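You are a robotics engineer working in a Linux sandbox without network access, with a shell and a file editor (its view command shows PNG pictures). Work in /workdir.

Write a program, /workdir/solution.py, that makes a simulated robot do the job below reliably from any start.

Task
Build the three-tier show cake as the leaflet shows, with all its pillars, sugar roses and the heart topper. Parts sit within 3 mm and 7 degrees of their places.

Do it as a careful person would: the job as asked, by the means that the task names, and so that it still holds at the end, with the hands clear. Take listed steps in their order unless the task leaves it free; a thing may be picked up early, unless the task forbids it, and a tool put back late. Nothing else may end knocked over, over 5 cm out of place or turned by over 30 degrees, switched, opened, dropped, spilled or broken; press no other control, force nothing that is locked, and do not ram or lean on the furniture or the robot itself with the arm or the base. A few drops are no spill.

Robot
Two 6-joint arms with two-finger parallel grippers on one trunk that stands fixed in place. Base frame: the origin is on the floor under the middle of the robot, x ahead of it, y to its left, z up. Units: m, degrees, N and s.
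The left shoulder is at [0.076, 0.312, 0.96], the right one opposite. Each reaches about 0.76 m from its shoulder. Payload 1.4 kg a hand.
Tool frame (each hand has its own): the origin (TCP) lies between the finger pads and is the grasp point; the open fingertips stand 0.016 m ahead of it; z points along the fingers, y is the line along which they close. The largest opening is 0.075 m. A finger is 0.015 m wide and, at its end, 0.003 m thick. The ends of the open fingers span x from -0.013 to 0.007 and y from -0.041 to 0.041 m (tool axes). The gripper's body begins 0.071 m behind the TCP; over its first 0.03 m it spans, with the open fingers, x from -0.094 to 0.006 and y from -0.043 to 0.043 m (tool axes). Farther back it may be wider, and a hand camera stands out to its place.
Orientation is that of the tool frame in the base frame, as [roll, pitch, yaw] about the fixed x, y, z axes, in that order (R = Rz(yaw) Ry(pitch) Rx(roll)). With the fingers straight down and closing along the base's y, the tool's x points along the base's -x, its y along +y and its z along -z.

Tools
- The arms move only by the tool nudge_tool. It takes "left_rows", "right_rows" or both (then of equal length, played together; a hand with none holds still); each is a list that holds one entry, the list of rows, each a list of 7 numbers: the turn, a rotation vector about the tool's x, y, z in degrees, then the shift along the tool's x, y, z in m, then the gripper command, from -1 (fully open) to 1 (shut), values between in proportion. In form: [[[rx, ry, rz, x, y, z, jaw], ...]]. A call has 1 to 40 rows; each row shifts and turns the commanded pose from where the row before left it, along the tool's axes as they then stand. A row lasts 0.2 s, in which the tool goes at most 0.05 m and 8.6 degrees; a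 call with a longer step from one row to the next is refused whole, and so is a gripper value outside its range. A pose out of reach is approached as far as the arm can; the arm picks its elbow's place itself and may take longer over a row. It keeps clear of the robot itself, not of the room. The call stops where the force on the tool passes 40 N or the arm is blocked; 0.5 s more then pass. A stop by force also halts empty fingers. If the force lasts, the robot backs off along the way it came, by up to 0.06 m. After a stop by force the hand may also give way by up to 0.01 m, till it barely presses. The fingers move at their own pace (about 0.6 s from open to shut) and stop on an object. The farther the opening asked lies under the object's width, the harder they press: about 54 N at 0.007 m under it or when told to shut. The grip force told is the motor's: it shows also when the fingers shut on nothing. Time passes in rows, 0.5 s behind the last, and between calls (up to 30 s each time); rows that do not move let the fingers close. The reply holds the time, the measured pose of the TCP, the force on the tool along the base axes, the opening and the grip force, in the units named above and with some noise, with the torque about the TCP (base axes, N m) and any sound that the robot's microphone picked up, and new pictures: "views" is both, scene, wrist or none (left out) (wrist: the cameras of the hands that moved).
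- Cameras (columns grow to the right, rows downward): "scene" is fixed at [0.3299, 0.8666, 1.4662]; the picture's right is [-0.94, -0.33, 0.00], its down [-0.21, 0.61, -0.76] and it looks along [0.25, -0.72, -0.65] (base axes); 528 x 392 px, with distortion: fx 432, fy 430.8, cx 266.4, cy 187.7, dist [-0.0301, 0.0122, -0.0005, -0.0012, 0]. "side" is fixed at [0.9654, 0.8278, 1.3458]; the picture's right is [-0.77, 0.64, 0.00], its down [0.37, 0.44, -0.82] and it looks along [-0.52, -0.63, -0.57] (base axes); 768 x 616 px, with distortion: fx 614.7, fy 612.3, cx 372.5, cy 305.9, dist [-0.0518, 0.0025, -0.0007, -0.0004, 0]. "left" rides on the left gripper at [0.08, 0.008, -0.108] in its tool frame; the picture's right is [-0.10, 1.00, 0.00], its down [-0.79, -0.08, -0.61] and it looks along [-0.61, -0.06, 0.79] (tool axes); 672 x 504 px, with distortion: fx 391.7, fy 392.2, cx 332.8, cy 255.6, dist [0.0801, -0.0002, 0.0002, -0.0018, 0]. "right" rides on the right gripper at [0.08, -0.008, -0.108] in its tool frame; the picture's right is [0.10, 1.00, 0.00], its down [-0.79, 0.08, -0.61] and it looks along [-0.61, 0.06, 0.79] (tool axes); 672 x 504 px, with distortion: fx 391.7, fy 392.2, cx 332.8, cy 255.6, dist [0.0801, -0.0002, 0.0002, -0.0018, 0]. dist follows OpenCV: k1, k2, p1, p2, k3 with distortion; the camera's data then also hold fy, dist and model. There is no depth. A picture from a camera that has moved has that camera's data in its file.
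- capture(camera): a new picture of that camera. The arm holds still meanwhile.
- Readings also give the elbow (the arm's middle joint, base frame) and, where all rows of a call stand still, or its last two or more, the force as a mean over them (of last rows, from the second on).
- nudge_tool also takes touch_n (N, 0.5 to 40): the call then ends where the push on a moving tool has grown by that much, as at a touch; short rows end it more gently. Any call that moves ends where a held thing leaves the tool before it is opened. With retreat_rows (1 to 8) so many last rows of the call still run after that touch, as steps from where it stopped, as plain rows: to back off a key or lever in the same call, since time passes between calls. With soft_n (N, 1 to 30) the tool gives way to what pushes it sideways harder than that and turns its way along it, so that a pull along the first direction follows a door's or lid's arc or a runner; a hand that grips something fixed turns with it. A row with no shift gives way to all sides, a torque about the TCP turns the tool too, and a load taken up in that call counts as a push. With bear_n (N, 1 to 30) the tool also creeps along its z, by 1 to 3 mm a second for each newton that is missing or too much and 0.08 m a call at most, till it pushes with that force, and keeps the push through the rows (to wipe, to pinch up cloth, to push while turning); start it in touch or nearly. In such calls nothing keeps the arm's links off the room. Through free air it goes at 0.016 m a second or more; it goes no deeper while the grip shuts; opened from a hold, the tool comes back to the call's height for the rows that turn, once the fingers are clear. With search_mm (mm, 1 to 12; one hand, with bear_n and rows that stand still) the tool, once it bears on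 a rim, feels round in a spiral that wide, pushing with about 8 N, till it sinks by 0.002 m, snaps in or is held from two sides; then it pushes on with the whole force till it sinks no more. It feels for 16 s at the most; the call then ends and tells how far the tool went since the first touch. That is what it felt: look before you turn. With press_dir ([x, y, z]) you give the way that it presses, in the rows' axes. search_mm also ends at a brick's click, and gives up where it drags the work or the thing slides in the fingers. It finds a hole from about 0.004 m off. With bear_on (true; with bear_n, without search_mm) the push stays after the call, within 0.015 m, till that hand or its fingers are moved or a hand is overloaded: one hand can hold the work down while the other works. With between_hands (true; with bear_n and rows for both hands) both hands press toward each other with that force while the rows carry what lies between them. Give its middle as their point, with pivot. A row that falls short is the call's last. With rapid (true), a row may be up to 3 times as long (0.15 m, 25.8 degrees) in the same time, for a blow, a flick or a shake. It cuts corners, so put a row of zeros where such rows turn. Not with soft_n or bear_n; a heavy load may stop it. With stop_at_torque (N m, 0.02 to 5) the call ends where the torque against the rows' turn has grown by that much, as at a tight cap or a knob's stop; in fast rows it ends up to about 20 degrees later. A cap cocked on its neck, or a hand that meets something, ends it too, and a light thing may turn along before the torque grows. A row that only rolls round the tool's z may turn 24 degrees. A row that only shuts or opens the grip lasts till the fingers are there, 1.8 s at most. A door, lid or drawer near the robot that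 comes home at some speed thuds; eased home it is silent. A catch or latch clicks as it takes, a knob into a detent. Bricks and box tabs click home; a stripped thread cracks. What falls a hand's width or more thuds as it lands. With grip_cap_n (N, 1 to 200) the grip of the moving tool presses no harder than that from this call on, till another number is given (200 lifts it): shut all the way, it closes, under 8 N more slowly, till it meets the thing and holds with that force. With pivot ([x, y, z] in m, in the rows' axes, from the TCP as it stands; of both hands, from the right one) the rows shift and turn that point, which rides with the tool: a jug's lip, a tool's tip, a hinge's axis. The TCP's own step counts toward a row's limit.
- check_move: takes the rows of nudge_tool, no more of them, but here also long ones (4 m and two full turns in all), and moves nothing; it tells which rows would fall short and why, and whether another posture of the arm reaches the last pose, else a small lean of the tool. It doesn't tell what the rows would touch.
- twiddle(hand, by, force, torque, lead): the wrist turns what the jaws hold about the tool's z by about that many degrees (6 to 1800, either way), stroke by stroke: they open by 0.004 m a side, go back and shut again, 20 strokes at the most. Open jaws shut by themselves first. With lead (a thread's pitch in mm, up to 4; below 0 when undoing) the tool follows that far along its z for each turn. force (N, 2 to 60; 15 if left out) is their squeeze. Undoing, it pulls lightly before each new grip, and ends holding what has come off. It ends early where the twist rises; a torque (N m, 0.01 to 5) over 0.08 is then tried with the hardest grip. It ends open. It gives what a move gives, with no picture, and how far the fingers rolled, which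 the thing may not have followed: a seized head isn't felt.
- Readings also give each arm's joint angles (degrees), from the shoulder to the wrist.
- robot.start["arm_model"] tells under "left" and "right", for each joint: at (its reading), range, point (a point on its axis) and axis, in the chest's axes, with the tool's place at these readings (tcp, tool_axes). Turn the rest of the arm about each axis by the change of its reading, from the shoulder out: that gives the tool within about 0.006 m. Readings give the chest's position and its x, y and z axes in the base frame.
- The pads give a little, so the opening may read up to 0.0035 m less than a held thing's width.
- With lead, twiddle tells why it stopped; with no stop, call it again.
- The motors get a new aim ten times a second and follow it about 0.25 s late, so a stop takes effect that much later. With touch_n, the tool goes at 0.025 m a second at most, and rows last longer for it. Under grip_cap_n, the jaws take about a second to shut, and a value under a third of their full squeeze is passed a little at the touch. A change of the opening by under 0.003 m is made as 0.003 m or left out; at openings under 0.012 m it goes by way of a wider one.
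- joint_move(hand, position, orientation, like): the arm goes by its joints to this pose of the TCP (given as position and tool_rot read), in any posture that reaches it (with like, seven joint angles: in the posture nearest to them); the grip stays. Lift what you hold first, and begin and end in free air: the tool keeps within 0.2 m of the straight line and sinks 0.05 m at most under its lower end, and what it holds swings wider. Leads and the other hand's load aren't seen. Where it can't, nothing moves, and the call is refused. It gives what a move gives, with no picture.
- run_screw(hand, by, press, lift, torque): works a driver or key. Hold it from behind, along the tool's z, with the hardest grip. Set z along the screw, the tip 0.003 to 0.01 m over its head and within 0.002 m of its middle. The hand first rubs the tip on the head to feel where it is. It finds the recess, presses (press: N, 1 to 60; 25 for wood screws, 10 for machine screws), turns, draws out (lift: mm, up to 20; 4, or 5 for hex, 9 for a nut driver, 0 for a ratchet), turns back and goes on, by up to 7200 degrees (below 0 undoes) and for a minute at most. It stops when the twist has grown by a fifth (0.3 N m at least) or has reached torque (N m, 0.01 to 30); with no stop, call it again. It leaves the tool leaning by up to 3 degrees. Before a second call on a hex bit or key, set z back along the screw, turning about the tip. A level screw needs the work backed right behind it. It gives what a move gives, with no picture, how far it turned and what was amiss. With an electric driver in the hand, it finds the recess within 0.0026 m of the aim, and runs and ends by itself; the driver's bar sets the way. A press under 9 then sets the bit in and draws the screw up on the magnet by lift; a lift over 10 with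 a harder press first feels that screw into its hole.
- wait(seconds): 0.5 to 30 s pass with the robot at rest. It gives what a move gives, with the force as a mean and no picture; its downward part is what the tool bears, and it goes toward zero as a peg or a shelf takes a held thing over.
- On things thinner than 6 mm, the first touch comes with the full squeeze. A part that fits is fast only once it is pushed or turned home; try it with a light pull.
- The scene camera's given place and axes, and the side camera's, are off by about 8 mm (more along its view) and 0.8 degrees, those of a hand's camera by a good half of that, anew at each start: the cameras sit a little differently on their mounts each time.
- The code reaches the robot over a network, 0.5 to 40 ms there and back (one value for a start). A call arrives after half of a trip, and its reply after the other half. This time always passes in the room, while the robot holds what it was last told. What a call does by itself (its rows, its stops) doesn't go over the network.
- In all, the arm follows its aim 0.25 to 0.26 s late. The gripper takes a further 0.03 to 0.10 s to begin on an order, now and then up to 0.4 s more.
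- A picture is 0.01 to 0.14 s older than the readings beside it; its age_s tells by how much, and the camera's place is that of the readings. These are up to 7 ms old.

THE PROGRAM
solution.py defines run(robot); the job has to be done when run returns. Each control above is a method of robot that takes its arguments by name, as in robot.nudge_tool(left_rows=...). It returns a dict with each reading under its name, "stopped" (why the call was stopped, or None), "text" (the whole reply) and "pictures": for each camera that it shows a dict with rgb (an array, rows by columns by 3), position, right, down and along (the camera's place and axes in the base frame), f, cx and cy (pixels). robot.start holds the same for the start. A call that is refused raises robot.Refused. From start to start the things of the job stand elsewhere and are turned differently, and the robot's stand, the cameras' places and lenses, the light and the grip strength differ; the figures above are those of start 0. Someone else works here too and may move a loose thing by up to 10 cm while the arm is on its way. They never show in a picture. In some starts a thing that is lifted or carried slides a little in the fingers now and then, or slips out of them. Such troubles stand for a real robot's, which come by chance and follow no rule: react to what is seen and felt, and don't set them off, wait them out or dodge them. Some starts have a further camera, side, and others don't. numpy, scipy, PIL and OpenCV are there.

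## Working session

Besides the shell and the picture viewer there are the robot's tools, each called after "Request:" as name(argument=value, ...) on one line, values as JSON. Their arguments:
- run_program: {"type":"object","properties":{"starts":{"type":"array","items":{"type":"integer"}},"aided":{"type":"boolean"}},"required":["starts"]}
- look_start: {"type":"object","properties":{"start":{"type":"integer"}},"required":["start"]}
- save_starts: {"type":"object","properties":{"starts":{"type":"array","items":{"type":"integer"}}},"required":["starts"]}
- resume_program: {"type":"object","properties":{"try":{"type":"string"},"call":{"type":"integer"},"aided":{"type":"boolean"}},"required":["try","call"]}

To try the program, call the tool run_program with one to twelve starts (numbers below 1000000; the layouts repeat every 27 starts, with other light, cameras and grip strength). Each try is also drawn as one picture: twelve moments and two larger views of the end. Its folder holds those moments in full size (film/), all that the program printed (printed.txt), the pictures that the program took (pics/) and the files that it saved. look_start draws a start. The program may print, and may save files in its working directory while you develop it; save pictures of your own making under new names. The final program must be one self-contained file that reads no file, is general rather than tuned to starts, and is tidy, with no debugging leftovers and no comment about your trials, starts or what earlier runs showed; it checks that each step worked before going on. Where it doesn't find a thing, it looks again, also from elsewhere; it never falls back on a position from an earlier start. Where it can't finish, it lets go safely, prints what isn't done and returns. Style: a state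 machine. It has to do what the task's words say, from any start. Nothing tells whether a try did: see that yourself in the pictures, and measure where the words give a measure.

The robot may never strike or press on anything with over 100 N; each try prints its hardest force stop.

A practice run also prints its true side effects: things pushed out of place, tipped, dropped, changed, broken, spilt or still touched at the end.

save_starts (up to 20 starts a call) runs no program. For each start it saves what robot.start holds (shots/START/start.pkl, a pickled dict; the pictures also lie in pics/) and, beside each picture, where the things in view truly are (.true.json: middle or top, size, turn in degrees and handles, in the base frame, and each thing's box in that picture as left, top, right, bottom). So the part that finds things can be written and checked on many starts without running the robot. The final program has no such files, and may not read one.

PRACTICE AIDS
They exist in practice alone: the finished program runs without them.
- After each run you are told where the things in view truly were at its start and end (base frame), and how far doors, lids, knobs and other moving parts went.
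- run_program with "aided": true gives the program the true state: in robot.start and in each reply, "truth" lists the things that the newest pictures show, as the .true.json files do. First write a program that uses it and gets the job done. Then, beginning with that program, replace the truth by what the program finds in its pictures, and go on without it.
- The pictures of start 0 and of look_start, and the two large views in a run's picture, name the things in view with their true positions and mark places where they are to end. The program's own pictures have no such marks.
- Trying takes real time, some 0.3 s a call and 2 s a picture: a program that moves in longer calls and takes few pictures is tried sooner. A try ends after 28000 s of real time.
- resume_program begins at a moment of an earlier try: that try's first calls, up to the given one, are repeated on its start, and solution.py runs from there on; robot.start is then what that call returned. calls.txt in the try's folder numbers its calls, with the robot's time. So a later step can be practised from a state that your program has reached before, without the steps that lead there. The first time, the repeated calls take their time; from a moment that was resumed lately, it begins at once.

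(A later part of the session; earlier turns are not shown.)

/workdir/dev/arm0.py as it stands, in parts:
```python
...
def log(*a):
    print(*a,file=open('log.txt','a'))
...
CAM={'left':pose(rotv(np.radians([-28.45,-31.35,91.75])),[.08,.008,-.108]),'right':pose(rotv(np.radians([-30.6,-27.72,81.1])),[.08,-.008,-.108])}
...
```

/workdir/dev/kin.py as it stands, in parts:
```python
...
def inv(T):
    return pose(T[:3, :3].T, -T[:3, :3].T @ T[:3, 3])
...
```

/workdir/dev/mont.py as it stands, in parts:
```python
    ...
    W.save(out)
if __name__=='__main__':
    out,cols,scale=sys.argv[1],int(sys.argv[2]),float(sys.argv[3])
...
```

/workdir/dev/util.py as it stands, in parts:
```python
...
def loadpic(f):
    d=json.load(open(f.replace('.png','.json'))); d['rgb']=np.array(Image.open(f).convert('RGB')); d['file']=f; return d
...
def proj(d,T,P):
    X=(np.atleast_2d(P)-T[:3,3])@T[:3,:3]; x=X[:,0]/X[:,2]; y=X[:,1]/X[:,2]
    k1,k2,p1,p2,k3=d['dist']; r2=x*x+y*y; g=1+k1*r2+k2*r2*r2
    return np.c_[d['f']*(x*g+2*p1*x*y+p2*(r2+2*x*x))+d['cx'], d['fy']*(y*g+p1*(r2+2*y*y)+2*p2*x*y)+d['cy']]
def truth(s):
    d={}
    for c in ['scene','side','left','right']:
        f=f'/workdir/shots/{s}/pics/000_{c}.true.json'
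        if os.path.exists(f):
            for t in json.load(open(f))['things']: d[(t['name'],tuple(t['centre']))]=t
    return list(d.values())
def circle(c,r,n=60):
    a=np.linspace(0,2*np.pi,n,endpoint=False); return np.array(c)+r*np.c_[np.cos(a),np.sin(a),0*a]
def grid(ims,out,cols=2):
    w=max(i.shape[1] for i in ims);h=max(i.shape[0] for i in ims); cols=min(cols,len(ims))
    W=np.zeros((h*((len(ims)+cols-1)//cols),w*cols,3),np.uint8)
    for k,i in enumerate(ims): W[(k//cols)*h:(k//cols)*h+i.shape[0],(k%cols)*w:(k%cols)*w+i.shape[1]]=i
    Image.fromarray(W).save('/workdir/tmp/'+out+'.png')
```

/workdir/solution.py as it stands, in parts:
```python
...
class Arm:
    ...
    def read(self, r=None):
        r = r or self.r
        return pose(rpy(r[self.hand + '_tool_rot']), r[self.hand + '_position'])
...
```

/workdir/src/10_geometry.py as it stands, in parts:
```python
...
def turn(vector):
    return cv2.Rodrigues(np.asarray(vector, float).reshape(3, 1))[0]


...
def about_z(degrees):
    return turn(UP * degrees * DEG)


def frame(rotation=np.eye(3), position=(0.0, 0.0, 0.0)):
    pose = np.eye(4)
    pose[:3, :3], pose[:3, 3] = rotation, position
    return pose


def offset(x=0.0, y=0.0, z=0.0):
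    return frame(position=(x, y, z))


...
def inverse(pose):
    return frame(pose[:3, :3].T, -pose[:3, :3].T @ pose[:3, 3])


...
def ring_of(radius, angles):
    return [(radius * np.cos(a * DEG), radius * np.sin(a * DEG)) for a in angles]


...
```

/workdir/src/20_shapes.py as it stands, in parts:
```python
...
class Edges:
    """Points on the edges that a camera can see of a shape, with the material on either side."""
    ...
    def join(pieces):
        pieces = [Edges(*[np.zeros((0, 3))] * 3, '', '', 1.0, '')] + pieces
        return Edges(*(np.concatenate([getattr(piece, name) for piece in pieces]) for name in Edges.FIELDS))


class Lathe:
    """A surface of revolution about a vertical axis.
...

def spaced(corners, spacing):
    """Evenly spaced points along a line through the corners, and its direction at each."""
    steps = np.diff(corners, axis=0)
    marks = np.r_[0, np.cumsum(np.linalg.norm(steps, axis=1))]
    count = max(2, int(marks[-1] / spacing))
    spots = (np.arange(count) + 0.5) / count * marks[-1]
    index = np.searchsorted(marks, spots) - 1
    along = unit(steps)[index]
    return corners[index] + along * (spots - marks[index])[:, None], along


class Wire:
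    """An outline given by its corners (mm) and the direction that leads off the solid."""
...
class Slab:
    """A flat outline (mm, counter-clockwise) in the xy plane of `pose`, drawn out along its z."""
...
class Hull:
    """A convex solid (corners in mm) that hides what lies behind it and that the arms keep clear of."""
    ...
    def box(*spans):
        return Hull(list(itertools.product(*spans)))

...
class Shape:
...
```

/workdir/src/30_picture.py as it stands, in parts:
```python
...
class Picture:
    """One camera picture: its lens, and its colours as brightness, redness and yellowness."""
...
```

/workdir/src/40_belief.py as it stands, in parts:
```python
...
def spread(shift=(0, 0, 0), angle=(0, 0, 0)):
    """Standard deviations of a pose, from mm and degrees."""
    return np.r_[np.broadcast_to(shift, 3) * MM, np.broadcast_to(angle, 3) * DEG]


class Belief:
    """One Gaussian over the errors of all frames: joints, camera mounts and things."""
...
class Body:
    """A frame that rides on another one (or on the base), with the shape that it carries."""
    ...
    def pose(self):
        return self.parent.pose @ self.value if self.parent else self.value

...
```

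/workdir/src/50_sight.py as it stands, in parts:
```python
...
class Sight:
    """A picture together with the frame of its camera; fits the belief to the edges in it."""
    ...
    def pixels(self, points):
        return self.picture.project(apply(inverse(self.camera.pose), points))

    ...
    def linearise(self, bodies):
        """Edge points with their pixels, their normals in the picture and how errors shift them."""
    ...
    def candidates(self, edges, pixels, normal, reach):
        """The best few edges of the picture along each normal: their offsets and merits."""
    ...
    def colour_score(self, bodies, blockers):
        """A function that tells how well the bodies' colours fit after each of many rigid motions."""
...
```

View /workdir/tmp/a.png

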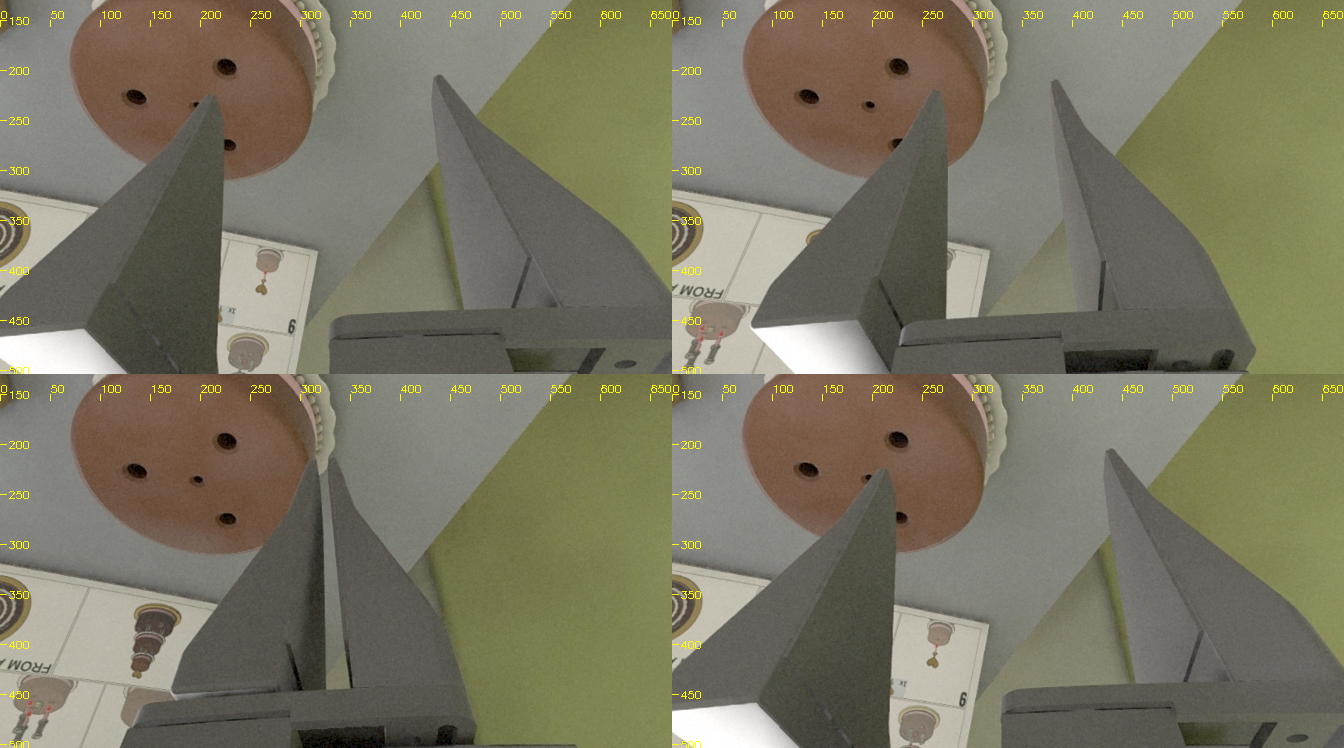

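```bash
cd /workdir && cat > dev/fing0.py <<'E'
import sys; sys.path.insert(0,'dev')
from util import *
from arm0 import CAM
from scipy.optimize import least_squares
L=pickle.load(open('runs/006_start1/log.pkl','rb'))
gaps=[e['r']['left_finger_gap'] for e in L if e['tag']=='jaw' and e['hand']=='left' and not e['r'].get('pictures')]
d=[e['r']['pictures']['left'] for e in L if e['tag']=='jaw' and e['r'].get('pictures') and e['hand']=='left'][0]
print(gaps)
pts={'A tip':(-1,[(213,224),(263,219),(313,214)]),
 'A kink':(-1,[(167,276),(230,270),(291,265)]),
 'A obase':(-1,[None,(79,455),(172,447)]),
 'A ibase':(-1,[(86,458),(186,449),(281,440)]),
 'A pad':(-1,[(113,413),(207,405),(288,398)]),
 'A farkink':(-1,[(223,268),(275,264),(322,260)]),
 'A far':(-1,[(219,440),(274,436),(325,432)]),
 'B tip':(1,[(439,204),(384,209),(334,213)]),
 'B kink':(1,[(478,252),(414,257),(356,262)]),
 'B okink':(1,[(613,350),(524,358),(440,366)]),
 'B obase':(1,[None,(584,478),(476,484)]),
 'B pad':(1,[(529,386),(432,392),(347,397)]),
 'B farkink':(1,[(433,248),(381,253),(330,257)]),
 'B far':(1,[(463,438),(402,442),(347,446)]),
 'B barend':(1,[(331,450),(229,459),(133,468)]),
}
for k,(s,px) in pts.items():
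    def res(X):
        return np.concatenate([proj(d,CAM['left'],X+[0,s*g/2,0])[0]-p for g,p in zip(gaps,px) if p])
    r=least_squares(res,[0,0,0.]); print(k,(r.x*1000).round(1),np.abs(r.fun).max().round(1))
E
python3 dev/fing0.py
```

```text
Traceback (most recent call last):
  File "/workdir/dev/fing0.py", line 3, in <module>
    from arm0 import CAM
  File "/workdir/dev/arm0.py", line 50, in <module>
    CAM={'left':pose(rotv(np.radians([-28.45,-31.35,91.75])),[.08,.008,-.108]),'right':pose(rotv(np.radians([-30.6,-27.72,81.1])),[.08,-.008,-.108])}
                ^^^^
NameError: name 'pose' is not defined
```

```bash
cd /workdir && sed -i "s/from arm0 import CAM/CAM={'left':pose(rotv(np.radians([-28.45,-31.35,91.75])),[.08,.008,-.108])}/" dev/fing0.py && python3 dev/fing0.py
```

```text
[0.075, 0.0379, 0.004, 0.075]
A tip [ 8.2 -4.2  9.3] 1.4
A kink [ 11.2  -8.8 -21.8] 1.2
A obase [  9.8 -26.6 -70.6] 0.1
A ibase [ 10.2  -6.4 -71.3] 1.7
A pad [  9.5  -5.8 -62.5] 1.4
A farkink [-5.4 -2.1  0.6] 0.3
A far [-45.9  -4.8 -39.7] 0.7
B tip [ 9.4 -0.4  7.5] 0.3
B kink [  6.6   5.9 -16.4] 0.5
B okink [  5.4  23.  -52.7] 4.5
B obase [  6.3  23.1 -77.3] 2.7
B pad [  8.5   1.9 -61.9] 1.8
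B farkink [-3.6 -2.9  0.1] 1.6
B far [-42.6  -1.4 -45.6] 1.8
B barend [  9.6 -36.6 -73.4] 2.2
```

```bash
cd /workdir && python3 - <<'E'
import re
s=open('src/20_shapes.py').read()
s=s.replace('''def spaced(corners, spacing):''','''class Hole:
    """A chamfered hole in a level face: the radii of its mouth and bore and the chamfer's depth, in mm."""

    def __init__(self, label, centre, height, size, material):
        self.label, self.material = label, material
        self.centre = np.array([*centre, height * MM])
        self.mouth, self.bore, self.depth = np.array(size) * MM

    def edges(self, eye, spacing):
        eye = eye - self.centre
        if eye[2] < 0.08 * np.linalg.norm(eye):
            return []
        pieces = []
        for name, radius, depth in (('mouth', self.mouth, 0.0), ('bore', self.bore, self.depth)):
            count = int(np.clip(3 * np.pi * radius / spacing, 8, 24))
            radial = np.c_[ring_of(1.0, np.arange(count) * 360 / count), np.zeros(count)]
            points = radius * radial - depth * UP
            exits = points + (eye - points) * depth / (eye[2] + depth)
            shows = np.linalg.norm(exits, axis=1) < self.mouth + (-0.3 * MM if depth else MM)
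            pieces.append(Edges(points + self.centre, np.cross(UP, radial), -radial, self.material, 'dark', 0.0,
                                f'{self.label} {name}')[shows])
        return pieces


def spaced(corners, spacing):''')
open('src/20_shapes.py','w').write(s)
E
cat > src/25_parts.py <<'E'


# ---------------------------------------------------------------- the kit (mm)

SMALL_HOLE, BIG_HOLE, SOCKET = (~4.4, ~2.7, ~1.8), (~7.2, ~5.4, ~1.8), (~7.2, ~4.3, ~3.0)
LARGE_HEIGHT, MEDIUM_HEIGHT, SMALL_HEIGHT, RACK_HEIGHT, RISER_HEIGHT = 87.0, 66.0, 56.0, 36.0, 36.0
LONG_PILLAR, SHORT_PILLAR = 62.0, 46.0
CENTRE = (0.0, 0.0)
LONG_PILLAR_SPOTS = ring_of(~46.0 * MM, (0, 120, -120))
SHORT_PILLAR_SPOTS = ring_of(~34.0 * MM, (0, 120, -120))
ROSE_SPOTS = ring_of(~78.0 * MM, (60, -60, 180))
RACK_SPOTS = [(x * MM, y * MM) for x in (-58, 0, 58) for y in (28, -28)]


def icing(radius, base, top):
    """Profile of a cake with its ribbon."""
    round_edge = [(radius - ~5.0 * (1 - np.cos(a)), top - ~5.0 * (1 - np.sin(a)), 'cake') for a in np.linspace(0, np.pi / 2, 5)]
    return [(radius + 0.6, base + ~7.0, 'pink'), (radius + 0.6, base + ~23.0, 'cake'), *round_edge, (0, top, '')]


def cake_hull(radius, base, top):
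    return Hull([(x, y, z) for r, z in ((radius, base), (radius, top - 4), (radius - 4, top))
                 for x, y in ring_of(r, range(0, 360, 15))])


def large_shape():
    board, radius = ~12.0, ~100.0
    drum = [(0, 0, ''), (~125.0, 0, 'gold'), (~125.0, board - 1.5, 'gold'), (~123.5, board, 'gold'), (0, board, '')]
    surfaces = [Lathe('board', drum), Lathe('cake', icing(radius, board, LARGE_HEIGHT))]
    surfaces += [Hole('hole', spot, LARGE_HEIGHT, SMALL_HOLE, 'cake') for spot in [CENTRE] + ROSE_SPOTS]
    surfaces += [Hole('hole', spot, LARGE_HEIGHT, BIG_HOLE, 'cake') for spot in LONG_PILLAR_SPOTS]
    return Shape(surfaces, [Hull.drum(125, 0, board), cake_hull(radius, board, LARGE_HEIGHT)])


def tier_shape(plate, radius, height, peg_spots, hole_spots):
    """A tier on its plate, with the pegs under it; heights count from the plate's underside."""
    thick = ~4.0
    peg = [(0, -11, 'white'), (~2.4, -11, 'white'), (~3.75, ~-9.0, 'white'), (~3.75, 0, '')]
    surfaces = [Lathe('plate', [(0, 0, 'white'), (plate, 0, 'white'), (plate, thick, 'white'), (0, thick, '')], blur=1.0),
                Lathe('cake', icing(radius, thick, height)), Hole('hole', CENTRE, height, SMALL_HOLE, 'cake')]
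    surfaces += [Hole('hole', spot, height, BIG_HOLE, 'cake') for spot in hole_spots]
    surfaces += [Lathe('peg', peg, spot) for spot in peg_spots]
    return Shape(surfaces, [Hull.drum(plate + 1, 0, thick), cake_hull(radius, thick, height)])


def riser_shape():
    return Shape([], [Hull.drum(26, 0, RISER_HEIGHT)])


def rack_shape(hole, empty):
    length, width = ~85.0, ~55.0
    outline = [(-length, -width), (length, -width), (length, width), (-length, width)]
    surfaces = [Slab('rack', outline, RACK_HEIGHT, 'wood')]
    surfaces += [Hole('hole', spot, RACK_HEIGHT, hole, 'wood') for spot in empty]
    return Shape(surfaces, [Hull.box((-length, length), (-width, width), (0, RACK_HEIGHT))])


def pillar_shape(height, loose):
    """Heights count from the flange that it stands on; the peg shows only while it is loose."""
    flange, shaft, peg = ~12.0, ~8.3, ~5.0
    rows = [(0, 0), (flange, 0), (flange, ~3.5), (~9.5, ~5.5), (shaft, ~9.0), (~7.8, height - ~8.0),
            (flange, height - ~4.0), (flange, height), (0, height)]
    surfaces = [Lathe('body', [(*row, 'white') for row in rows]), Hole('socket', CENTRE, height, SOCKET, 'white')]
    if loose:
        surfaces.append(Lathe('peg', [(*row, 'white') for row in ((0, -26), (~3.0, -26), (peg, ~-22.5), (peg, 0))]))
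    return Shape(surfaces, [Hull.drum(flange, 0, 3.5), Hull.drum(shaft, 0, height), Hull.drum(flange, height - 4, height)])


def pin(material):
    return Lathe('peg', [(*row, material) for row in ((0, -22), (~0.8, -22), (~2.1, ~-19.0), (~2.1, 0))])


def rose_shape(colour, width, loose):
    rows = width / 26 * np.array([(0, 2.5), (~7.0, ~2.5), (~11.0, ~7.0), (~12.5, ~13.0), (~11.0, ~16.5), (~5.0, ~18.5), (0, 18.5)])
    surfaces = [Lathe('bloom', [(*row, colour) for row in rows], blur=width / 26)] + [pin('white')] * loose
    return Shape(surfaces, [Hull([(x, y, z) for r, z in [(rows[1, 0], 0), *rows[2:-1]] for x, y in ring_of(r, range(0, 360, 45))])])


def heart_shape(loose):
    """The heart stands in the plane x = 0."""
    t = np.linspace(2 * np.pi, 0, 40, endpoint=False)
    outline = list(zip(~24.0 * np.sin(t) ** 3,
                       ~37.0 + ~1.5 * (13 * np.cos(t) - 5 * np.cos(2 * t) - 2 * np.cos(3 * t) - np.cos(4 * t))))
    thick = ~4.0
    upright = frame(np.array([[0, 0, 1.0], [1, 0, 0], [0, 1, 0]]), (-thick / 2 * MM, 0, 0))
    foot = [(*row, 'gold') for row in ((0, 0), (~9.0, 0), (~9.0, ~3.0), (~2.8, ~6.0), (~2.8, 14))]
    surfaces = [Slab('heart', outline, thick, 'gold', upright), Lathe('foot', foot)] + [pin('gold')] * loose
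    plate = Hull([(x, y, z) for y, z in outline for x in (-thick / 2, thick / 2)])
    return Shape(surfaces, [plate, Hull.drum(9, 0, 3)])


def finger_shape(side, barred):
    """A finger whose pad lies in the plane y = 0 and whose back faces `side` (1 or -1) along y."""
    if barred:
        back = [(~7.0, ~2.5, ~12.0), (~7.0, ~7.5, ~-14.0), (~7.0, ~23.0, ~-50.0), (~7.0, ~25.0, ~-68.0)]
        far = [(~-1.0, ~0.0, ~12.0), (~-6.0, ~0.0, ~2.0), (~-45.0, ~0.0, ~-42.0)]
        near = [(~7.0, ~0.0, ~12.0), (~7.0, ~3.0, ~-60.0)]
    else:
        back = [(~7.0, ~2.5, ~12.0), (~7.0, ~7.0, ~-18.0), (~7.0, ~24.0, ~-67.0)]
        far = [(~-1.0, ~0.0, ~12.0), (~-6.0, ~0.0, ~2.0), (~-45.0, ~0.0, ~-42.0)]
        near = [(~7.0, ~0.0, ~12.0), (~7.0, ~3.0, ~-60.0)]
    flip = np.array([1.0, side, 1.0])
    surfaces = [Wire('back', back * flip, (0, side, 0.3), 'finger'), Wire('far', far * flip, (-1, -side, 1), 'finger'),
                Wire('near', near * flip, (0, -side, 0), '')]
    if barred:
        surfaces.append(Wire('bar', [(7, -32, ~-72.0), (7, -20, ~-72.0)] * flip, (0, 0, 1), 'finger'))
    blade = Hull([(7, 0, 14), (7, 3, 14), (-2, 0, 14), (-2, 3, 14), (7, 7, -16), (-22, 0, -16), (-22, 7, -16), (7, 0, -16)] * flip)
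    root = Hull([(7, 0, -16), (7, 7, -16), (-22, 0, -16), (-22, 7, -16), (7, 24, -52), (7, 26, -80), (7, 0, -80),
                 (-55, 0, -52), (-55, 22, -52), (-94, 0, -70), (-94, 0, -80), (-94, 22, -80)] * flip)
    return Shape(surfaces, [blade, root])


PALM = Shape([], [Hull.box((-94, 7), (-43, 43), (-101, -71))])
E
cat > dev/lib.py <<'E'
import sys,re,glob,types,json,pickle,os
sys.path.insert(0,'/workdir/dev')
import numpy as np, cv2
from PIL import Image
from util import loadpic, grid, truth
TAG=re.compile(r'~(-?\d+\.\d+)')
def source(values=None, files=None):
    text=''.join(open(f).read() for f in files or sorted(glob.glob('/workdir/src/*.py')))
    it=iter(values) if values is not None else None
    return TAG.sub(lambda m: '(%r)'%float(next(it)) if it else m.group(1), text)
def load(values=None, files=None):
    m=types.ModuleType('sol'); exec(compile(source(values,files),'sol','exec'),m.__dict__); return m
def overlay(S,sight,bodies,zoom=1,box=None,flip=True,gamma=.7,spacing=5.0):
    im=(255*(sight.picture.rgb/255.)**gamma).astype(np.uint8)
    im=cv2.resize(im,None,fx=zoom,fy=zoom,interpolation=cv2.INTER_CUBIC)
    for b in bodies:
        e=sight.edges(b,spacing)
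        for p in sight.pixels(e.points):
            q=(p+.5)*zoom-.5; cv2.circle(im,(int(round(q[0]*4)),int(round(q[1]*4))),3,(0,255,0),-1,cv2.LINE_AA,2)
    if flip and im.shape[1]==int(672*zoom): im=im[::-1,::-1]
    if box: im=im[int(box[1]*zoom):int(box[3]*zoom),int(box[0]*zoom):int(box[2]*zoom)]
    return im
E
cat > dev/build.sh <<'E'
#!/bin/bash
# build.sh [extra files]: concatenates src into solution.py (drops the ~ marks of fitted numbers)
cd /workdir; cat src/*.py "$@" | sed -E 's/~(-?[0-9]+\.[0-9]+)/\1/g' > solution.py
E
python3 - <<'E'
import sys; sys.path.insert(0,'/workdir/dev')
from lib import *
L=pickle.load(open('/workdir/runs/006_start1/log.pkl','rb'))
print(L[1]['r'].keys()); print(L[1]['r']['truth'][:3]); print({k:v for k,v in L[1]['r']['pictures']['left'].items() if k!='rgb'}); print(L[1]['r']['taken'])
E
```

```text
dict_keys(['stopped', 'text', 'taken', 'truth', 'pictures'])
[{'name': 'large dummy tier', 'centre': [0.604, 0.026, 0.783], 'size': [0.25, 0.25, 0.087], 'yaw': -89.0, 'tilt': 0, 'foot_top_z': [0.74, 0.827]}, {'name': 'medium dummy tier', 'centre': [0.535, 0.451, 0.803], 'size': [0.164, 0.164, 0.077], 'yaw': -47.0, 'tilt': 0, 'foot_top_z': [0.765, 0.842]}, {'name': 'small dummy tier', 'centre': [0.688, -0.34, 0.798], 'size': [0.116, 0.116, 0.067], 'yaw': -41.0, 'tilt': 0, 'foot_top_z': [0.765, 0.832]}]
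{'position': array([0.4245, 0.2522, 0.9319]), 'right': array([0.7827, 0.6223, 0.0097]), 'down': array([ 0.1242, -0.1715,  0.9773]), 'along': array([ 0.6099, -0.7637, -0.2115]), 'f': 391.7, 'cx': 332.8, 'cy': 255.6, 'fy': 392.2, 'dist': array([ 0.0801, -0.0002,  0.0002, -0.0018,  0.    ]), 'model': 'radial', 'age_s': 0.13}
```

```bash
cd /workdir && cat > dev/scene.py <<'E'
from lib import *
def shapes(S):
    return dict(large=S.large_shape(),
      medium=S.tier_shape(*S.MEDIUM_SIZE,S.LONG_PILLAR_SPOTS,S.SHORT_PILLAR_SPOTS),
      small=S.tier_shape(*S.SMALL_SIZE,S.SHORT_PILLAR_SPOTS,[]),
      long=S.pillar_shape(S.LONG_PILLAR,False),short=S.pillar_shape(S.SHORT_PILLAR,False),
      pink=S.rose_shape('pink',26,False),yellow=S.rose_shape('yellow',26,False),red=S.rose_shape('red',36,False),
      heart=S.heart_shape(False),prack=S.rack_shape(S.BIG_HOLE,[]),frack=S.rack_shape(S.SMALL_HOLE,[]),riser=S.riser_shape(),
      long_=S.pillar_shape(S.LONG_PILLAR,True),short_=S.pillar_shape(S.SHORT_PILLAR,True),
      pink_=S.rose_shape('pink',26,True),yellow_=S.rose_shape('yellow',26,True),red_=S.rose_shape('red',36,True),heart_=S.heart_shape(True),
      fAl=S.finger_shape(-1,False),fBl=S.finger_shape(1,True),fAr=S.finger_shape(1,False),fBr=S.finger_shape(-1,True))
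def rigid2(A,B):
    a,b=A-A.mean(0),B-B.mean(0); th=np.arctan2((a[:,0]*b[:,1]-a[:,1]*b[:,0]).sum(),(a*b).sum())
    R=np.array([[np.cos(th),-np.sin(th)],[np.sin(th),np.cos(th)]]); return B.mean(0)-R@A.mean(0),np.degrees(th)
def poses(S,T):
    """kind -> pose of each thing on the table at the start"""
    out=[]; P=lambda c,z,yaw:S.frame(S.about_z(yaw),(c[0],c[1],z))
    for t in T:
        k=t['name'].split()[0]
        if k=='large': out.append((k,P(t['centre'],.74,t['yaw']+90)))
        if k in('medium','small'): out+= [(k,P(t['centre'],.776,t['yaw']+90)),('riser',P(t['centre'],.74,0))]
    for rack,kinds in (('prack',['long','short']*3),('frack',['red','pink','pink','yellow','heart','pink'])):
        it=[t for t in T if t['name'].split()[0] in kinds]
        if len(it)<6: continue
        C=np.array([t['centre'][:2] for t in it]); C0=C-C.mean(0)
        idx=[np.argmin(np.linalg.norm(C0-s,axis=1)) for s in S.RACK_SPOTS]
        c,yaw=rigid2(np.array(S.RACK_SPOTS),C[idx]); R=P(c,.74,yaw); out.append((rack,R))
        for s,i in zip(S.RACK_SPOTS,idx): out.append((it[i]['name'].split()[0],R@S.offset(*s,.036)))
    return out
def build(S,SH,PS,cam,dev=(8,3),sig=.3):
    B=S.Belief(); camera=S.Body(B,'cam',None,cam,S.spread(*dev)); bodies=[]
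    for k,p in PS:
        free=k in('large','medium','small','prack','frack')
        bodies.append(S.Body(B,k,None,p,S.spread((sig,sig,0),(0,0,.3)) if free else S.spread((sig,sig,0),0),SH[k]))
    return B,camera,bodies
def fingers(S,SH,B,camera,hand,gap):
    MOUNT={'left':S.frame(S.turn(np.radians([-28.45,-31.35,91.75])),[.08,.008,-.108]),'right':S.frame(S.turn(np.radians([-30.6,-27.72,81.1])),[.08,-.008,-.108])}
    s=1 if hand=='left' else -1
    tool=S.Body(B,'tool',camera,S.inverse(MOUNT[hand]),S.spread(0,0),S.PALM); 
    f=[S.Body(B,'fA'+hand[0],tool,S.offset(0,-s*gap/2,0),S.spread(),SH['fA'+hand[0]]),S.Body(B,'fB'+hand[0],tool,S.offset(0,s*gap/2,0),S.spread(),SH['fB'+hand[0]])]
    for b in [tool]+f: b.halo=.005
    return [tool]+f
def coarse(S,sight,camera,bodies,blockers):
    score=sight.colour_score(bodies,blockers); rng=np.random.default_rng(0); best=np.zeros(3); c=camera.pose[:3,3]
    mk=lambda v:S.offset(*c)@S.frame(S.turn(v))@S.offset(*-c)
    for sg,n in((3,500),(1,150),(.4,80)):
        V=best+np.radians(sg)*rng.normal(size=(n,3)); V[0]=best
        sc=score(np.array([mk(v) for v in V])); best=V[np.argmax(sc)]
    camera.value=S.inverse(mk(best))@camera.value
    return sc.max()
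E
python3 - <<'E'
s=open('/workdir/src/25_parts.py').read()
s=s.replace("LONG_PILLAR, SHORT_PILLAR = 62.0, 46.0\n","LONG_PILLAR, SHORT_PILLAR = 62.0, 46.0\nMEDIUM_SIZE, SMALL_SIZE = (~81.0, ~65.0, MEDIUM_HEIGHT), (~57.0, ~43.0, SMALL_HEIGHT)\n")
open('/workdir/src/25_parts.py','w').write(s)
E
cat > dev/cal1.py <<'E'
from scene import *
import time
S=load(); SH=shapes(S); out=[]; ims=[]
for s in map(int,sys.argv[1].split(',')):
    L=pickle.load(open(f'runs/006_start{s}/log.pkl','rb')); T=truth(s); last=None
    for i,e in enumerate(L):
        if not e['r'].get('pictures'): last=e; continue
        if e['tag']!='cal': continue
        h=e['hand']; t0=time.time()
        for t in e['r']['truth']:
            if t['name'].startswith('large'): T=[t]+[u for u in T if u['name']!=t['name']]
        pic=S.Picture(e['r']['pictures'][h]); PS=poses(S,T)
        B,cam,bodies=build(S,SH,PS,pic.read_pose,(8,1.5)); F=fingers(S,SH,B,cam,h,.075)
        sight=S.Sight(pic,cam,bodies+F); vis=[b for b in bodies if b.name!='riser']
        sc=coarse(S,sight,cam,vis,F); t1=time.time()
        r=sight.fit(vis); n=sum(v[0] for v in r.values()); a=sum(v[0]*v[1] for v in r.values())/max(n,1)
        sd=np.sqrt(np.diag(B.covariance))[:6]
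        out.append(dict(start=s,i=i,hand=h,cam=cam.value.copy(),read=pic.read_pose,PS=PS,n=n,a=a,cov=B.covariance[:6,:6],reading={k:v for k,v in last['r'].items() if k not in('truth','text')},cmd=last['cmd']))
        if len(sys.argv)>2:
            print(i,h[0],f'{sc:.2f} {n} {a:.2f} {t1-t0:.1f} {time.time()-t1:.1f}',end=' | ')
            if i%int(sys.argv[2])<2: ims.append(overlay(S,sight,vis+F[1:]))
if ims: grid(ims[:6],'a',2)
pickle.dump(out,open(f'tmp/cal1_{sys.argv[1]}.pkl','wb'))
E
python3 dev/cal1.py 1 12
```

```text
1 l 0.10 406 0.90 0.7 0.4 | 3 l 0.12 460 0.93 0.4 0.4 | 5 l 0.09 432 0.88 0.3 0.4 | 7 l 0.23 642 0.87 0.3 0.5 | 9 l 0.09 383 0.91 0.4 0.4 | 11 l 0.10 417 0.88 0.4 0.4 | 13 l 0.07 357 0.88 0.3 0.3 | 15 l 0.07 223 0.73 0.3 0.3 | 17 l 0.16 385 0.91 0.4 0.4 | 19 l 0.06 300 0.92 0.4 0.4 | 21 l 0.06 338 0.88 0.3 0.3 | 23 l 0.18 527 0.87 0.4 0.5 | 25 l 0.07 358 0.89 0.4 0.4 | 27 l 0.08 277 0.93 0.4 0.4 | 29 l 0.09 343 0.86 0.4 0.4 | 31 l 0.08 209 0.86 0.5 0.4 | 44 r 0.09 329 0.89 0.4 0.5 | 46 r 0.12 462 0.86 0.3 0.4 | 48 r 0.16 511 0.89 0.4 0.4 | 50 r 0.11 218 0.95 0.4 0.4 | 52 r 0.11 438 0.87 0.4 0.4 | 54 r 0.11 460 0.88 0.3 0.5 | 56 r 0.14 394 0.90 0.3 0.6 | 58 r 0.05 112 0.92 0.3 0.5 | 60 r 0.13 378 0.92 0.3 0.4 | 62 r 0.17 419 0.92 0.5 0.4 | 64 r 0.12 463 0.86 0.3 0.7 | 66 r 0.13 300 0.93 0.3 0.3 | 68 r 0.15 430 0.89 0.3 0.5 | 70 r 0.11 485 0.85 0.3 0.5 | 72 r 0.12 390 0.89 0.3 0.4 | 74 r 0.05 97 0.96 0.3 0.3 | 
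```

View /workdir/tmp/a.png

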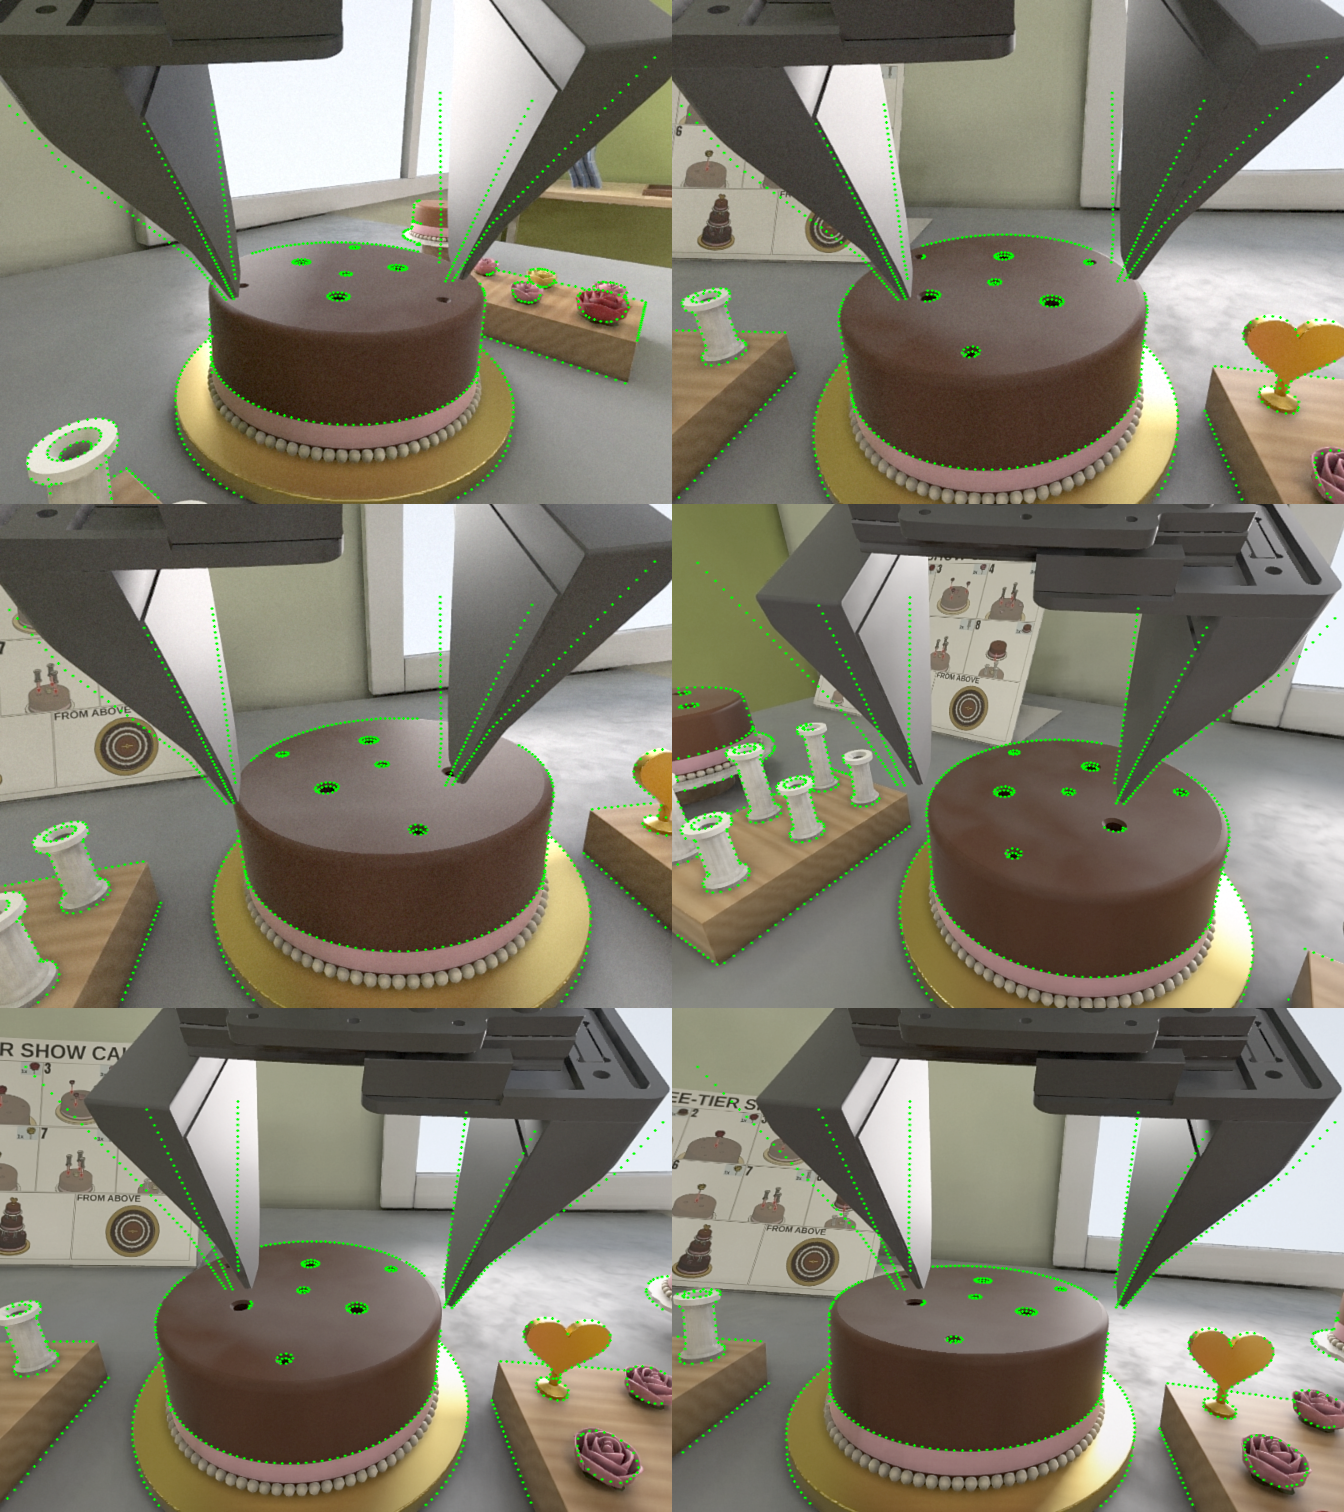

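```bash
cd /workdir && (python3 dev/cal1.py 0,1,2 & python3 dev/cal1.py 3,4,5; wait) && cat > dev/refine.py <<'E'
from scene import *
from scipy.spatial import cKDTree
PF='/workdir/src/25_parts.py'
def params(): return np.array([float(v) for v in TAG.findall(open(PF).read())])
def context():
    t=open(PF).read(); return [(t.count('\n',0,m.start())+1) for m in TAG.finditer(t)]
def write(v):
    it=iter(v); t=TAG.sub(lambda m:'~%.1f'%next(it) if abs(float(m.group(1))-1.5)>.1 else '~%.2f'%next(it),open(PF).read()); open(PF,'w').write(t)
FILES=sorted(glob.glob('/workdir/src/*.py'))
class Refiner:
    def __init__(s,v=None):
        s.v=params() if v is None else v; s.S=load(s.v); s.SH=shapes(s.S); s.dep={k:[] for k in s.SH}
        eyes=[np.array([-.2,.05,.2]),np.array([.15,-.05,-.03])]
        sig=lambda sh:np.concatenate([np.concatenate([p.points for u in sh.surfaces for p in u.edges(e,.003)]+[np.zeros((0,3))]) for e in eyes])
        base={k:sig(sh) for k,sh in s.SH.items()}
        for i in range(len(s.v)):
            w=s.v.copy(); w[i]+=1e-3; SH=shapes(load(w,FILES[:3]))
            for k in SH:
                g=sig(SH[k])
                if g.shape!=base[k].shape or (g.size and np.abs(g-base[k]).max()>1e-9): s.dep[k].append((i,SH[k]))
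        n=len(s.v); s.H=np.zeros((n,n)); s.g=np.zeros(n); s.res=[]
    def rows(s,sight,bodies,reach=5):
        S=s.S; edges,owner,pixels,normal,slope,blur=sight.linearise(bodies)
        if len(owner)<8: return None
        off,mer=sight.candidates(edges,pixels,normal,reach)
        lk=mer*np.exp(-.5*off**2/(1.5**2+blur[:,None]**2)); k=lk.argmax(1); a=np.arange(len(k)); r=off[a,k]; w=lk[a,k]/(lk[a,k]+.06)/(1+4*blur**2)
        Jp=np.zeros((len(r),len(s.v)))
        for j,b in enumerate(bodies):
            m=np.where(owner==j)[0]
            if not len(m): continue
            sh=b.shape
            for i,sh2 in s.dep[b.name]:
                b.shape=sh2; e2=sight.edges(b,whole=True); b.shape=sh
                d,ix=cKDTree(e2.points).query(edges.points[m]); ok=d<2e-5
                Jp[m[ok],i]=((sight.pixels(e2.points[ix[ok]])-pixels[m[ok]])*normal[m[ok]]).sum(1)/1e-3
        s.res+=[(bodies[o].name+' '+l,x,y) for o,l,x,y in zip(owner,edges.label,r,lk[a,k])]
        return slope,Jp,r,w
    def add(s,rows,root,state=None):
        rows=[x for x in rows if x]
        if not rows: return
        A,Jp,r,w=[np.concatenate(x) for x in zip(*rows)]; A=A@root
        Haa=(A.T*w)@A+np.eye(A.shape[1]); Hap=(A.T*w)@Jp; ga=A.T@(w*r)-(0 if state is None else state)
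        s.H+=(Jp.T*w)@Jp-Hap.T@np.linalg.solve(Haa,Hap); s.g+=Jp.T@(w*r)-Hap.T@np.linalg.solve(Haa,ga)
    def solve(s,prior=.3,fixed=()):
        P=np.eye(len(s.v))/prior**2
        for i in fixed: P[i,i]=1e9
        d=np.linalg.solve(s.H+P,s.g); sd=np.sqrt(np.diag(np.linalg.inv(s.H+P)))
        print(' '.join(f'L{c}:{v:.1f}{x:+.2f}' for c,v,x,e in zip(context(),s.v,d,sd) if abs(x)>.12)); return s.v+d
    def report(s,least=200):
        D={}
        for l,x,y in s.res: D.setdefault(l,[]).append((x,y))
        for l in sorted(D):
            a=np.array(D[l]); ok=a[:,1]>.08
            if len(a)>least: print(f'{l}: n{len(a)} ok{ok.mean():.2f} m{a[ok,0].mean():.1f} s{a[ok,0].std():.1f}',end=' | ')
if __name__=='__main__':
    R=Refiner(); S=R.S; recs=sum([pickle.load(open(f,'rb')) for f in glob.glob('tmp/cal1_?,*.pkl')],[]); logs={}
    for rec in recs[int(sys.argv[1])::3]:
        if rec['a']<.8: continue
        if rec['start'] not in logs: logs={rec['start']:pickle.load(open(f"runs/006_start{rec['start']}/log.pkl",'rb'))}
        h=rec['hand']; pic=S.Picture(logs[rec['start']][rec['i']]['r']['pictures'][h])
        B,cam,bodies=build(S,R.SH,rec['PS'],rec['cam'],(4,.6)); F=fingers(S,R.SH,B,cam,h,.075)
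        for f in F: f.halo=.009
        sight=S.Sight(pic,cam,bodies+F); vis=[b for b in bodies if b.name!='riser']; root=B.root()
        sight.fit(vis,True); R.add([R.rows(sight,vis)],root)
    write(R.solve())
    if len(sys.argv)>2: R.report()
E
time python3 dev/refine.py 0; python3 dev/refine.py 1;  python3 dev/refine.py 2 r
```

```text
L5:4.4-0.41 L5:2.7-0.26 L5:1.8-0.52 L5:7.2-0.56 L5:5.4-0.44 L5:3.0+0.36 L8:65.0+0.81 L8:57.0-0.21 L8:43.0+0.55 L12:78.0+0.14 L18:5.0+0.69 L18:5.0-0.43 L19:23.0-1.72 L28:12.0+0.58 L28:100.0-0.33 L29:125.0-0.59 L29:125.0-0.17 L39:2.4-0.53 L52:85.0-0.27 L52:55.0-0.89 L61:8.3+0.31 L62:3.5+0.22 L62:9.5+0.40 L62:5.5+0.14 L62:9.0+0.12 L62:7.8+0.47 L75:7.0+0.43 L75:11.0+0.65 L75:7.0-0.48 L75:12.5+0.38 L75:11.0+0.31 L83:24.0-0.39 L84:37.0+0.39 L85:4.0+1.13 L87:9.0-0.23 L87:9.0-0.38 L87:3.0-0.60 L87:2.8-0.28 L87:2.8-0.27
L5:4.0-0.13 L5:2.4+0.13 L5:1.3-0.61 L5:5.0-0.14 L5:1.7-0.28 L8:65.8+0.86 L8:43.5+0.63 L11:33.9-0.38 L18:5.7+0.19 L18:4.6-0.35 L19:21.3-0.24 L28:12.6+0.18 L28:99.7-0.14 L29:124.4-0.19 L38:4.1+0.41 L39:1.9-0.73 L39:3.8+0.22 L39:-9.0-0.18 L52:54.1-0.33 L62:9.9+0.55 L62:5.6+0.21 L62:9.1+0.20 L63:4.1+0.14 L75:2.4+0.14 L75:11.7+0.33 L75:6.5-0.27 L75:12.9+0.18 L75:13.1+0.18 L75:11.3+0.27 L75:16.4-0.14 L84:37.4+0.13 L85:5.1+0.19 L87:2.4-0.22 L87:6.0-0.39
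L5:2.5+0.18 L5:1.4+0.26 L5:3.5+0.37 L8:66.7+0.44 L8:44.1+0.20 L18:5.9+0.38 L19:21.1-0.17 L38:4.5+0.18 L62:10.5+0.25 L62:5.8+0.14 L62:9.3+0.12 L75:12.0+0.16 L75:11.6+0.17 L75:16.3-0.24 L87:2.2-0.29 L87:5.6-0.25
frack rack -1: n604 ok1.00 m-0.0 s0.2 | frack rack 1: n568 ok0.94 m-0.1 s0.4 | heart heart -1: n318 ok0.95 m-0.1 s0.5 | heart heart 1: n291 ok0.97 m-0.1 s0.7 | large board 1: n604 ok0.91 m-0.1 s1.0 | large board 2: n1352 ok0.98 m0.1 s0.3 | large cake 1: n1594 ok0.81 m0.0 s0.3 | large cake 2: n219 ok1.00 m0.0 s0.3 | large cake 3: n429 ok0.99 m-0.0 s0.5 | large cake 4: n900 ok0.99 m-0.0 s0.4 | large cake 5: n443 ok0.99 m-0.0 s0.3 | large cake side 1: n675 ok1.00 m-0.2 s0.4 | large hole bore: n1803 ok0.99 m-0.2 s1.1 | large hole mouth: n2487 ok0.96 m0.1 s0.8 | long body 1: n205 ok0.98 m-0.4 s1.0 | long body side 4: n380 ok0.91 m0.1 s0.4 | long socket mouth: n244 ok0.64 m0.3 s0.7 | pink bloom 2: n209 ok1.00 m0.3 s0.6 | pink bloom 4: n294 ok1.00 m0.1 s1.1 | prack rack -1: n518 ok0.99 m-0.0 s0.2 | prack rack 1: n451 ok0.97 m-0.1 s0.3 | short body 1: n405 ok0.97 m-0.2 s1.0 | short body 7: n404 ok1.00 m0.3 s0.3 | short body side 4: n495 ok0.87 m-0.0 s0.4 | short socket mouth: n567 ok0.78 m0.2 s0.6 | 
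real	0m49.311s
user	1m13.900s
sys	0m0.371s
```

```bash
cd /workdir && cat > dev/cal2.py <<'E'
from scene import *
S=load(); SH=shapes(S); out=[]; ims=[]
files=[f'runs/004_start0/pics/{n}.png' for n in '001_left 005_left 006_left 008_left 014_left 016_right 017_right 018_right'.split()]+[f'runs/005_start0/pics/{n}.png' for n in '060_left 061_left 062_left 063_right 065_right 066_right 067_right 068_right'.split()]+[f'runs/007_start0/pics/{n}.png' for n in '003_left 014_right 023_right 034_right'.split()]
for f in files:
    h='left' if 'left' in f else 'right'; pic=S.Picture(loadpic(f)); PS=poses(S,truth(0))
    B,cam,bodies=build(S,SH,PS,pic.read_pose,(8,1.5)); F=fingers(S,SH,B,cam,h,.075 if '007' not in f else .055)
    for b in F: b.halo=.009
    sight=S.Sight(pic,cam,bodies+F); vis=[b for b in bodies if b.name!='riser']
    sc=coarse(S,sight,cam,vis,F); r=sight.fit(vis); n=sum(v[0] for v in r.values()); a=sum(v[0]*v[1] for v in r.values())/max(n,1)
    print(f[-13:-4],n,round(a,2),end=' | '); out.append(dict(file=f,hand=h,cam=cam.value.copy(),PS=PS,a=a))
    for k,box in {'005_left':(260,180,500,420),'062_left':(220,60,540,300),'067_right':(220,70,460,310),'016_right':(230,230,470,470),'003_left':(250,170,560,410),'025_right':0,'014_right':(250,140,560,380)}.items():
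        if k in f: ims.append(overlay(S,sight,vis,2,box,spacing=4))
grid(ims[:6],'a',3); pickle.dump(out,open('tmp/cal2.pkl','wb'))
E
python3 dev/cal2.py
```

```text
/001_left 328 0.92 | /005_left 335 0.93 | /006_left 575 0.9 | /008_left 314 0.9 | /014_left 296 0.9 | 016_right 299 0.97 | 017_right 294 0.97 | 018_right 297 0.96 | /060_left 136 0.9 | /061_left 123 0.8 | /062_left 109 0.77 | 063_right 230 0.98 | 065_right 173 0.93 | 066_right 149 0.85 | 067_right 134 0.85 | 068_right 239 0.92 | /003_left 277 0.72 | 014_right 235 0.94 | 023_right 254 0.93 | 034_right 321 0.96 | 
```

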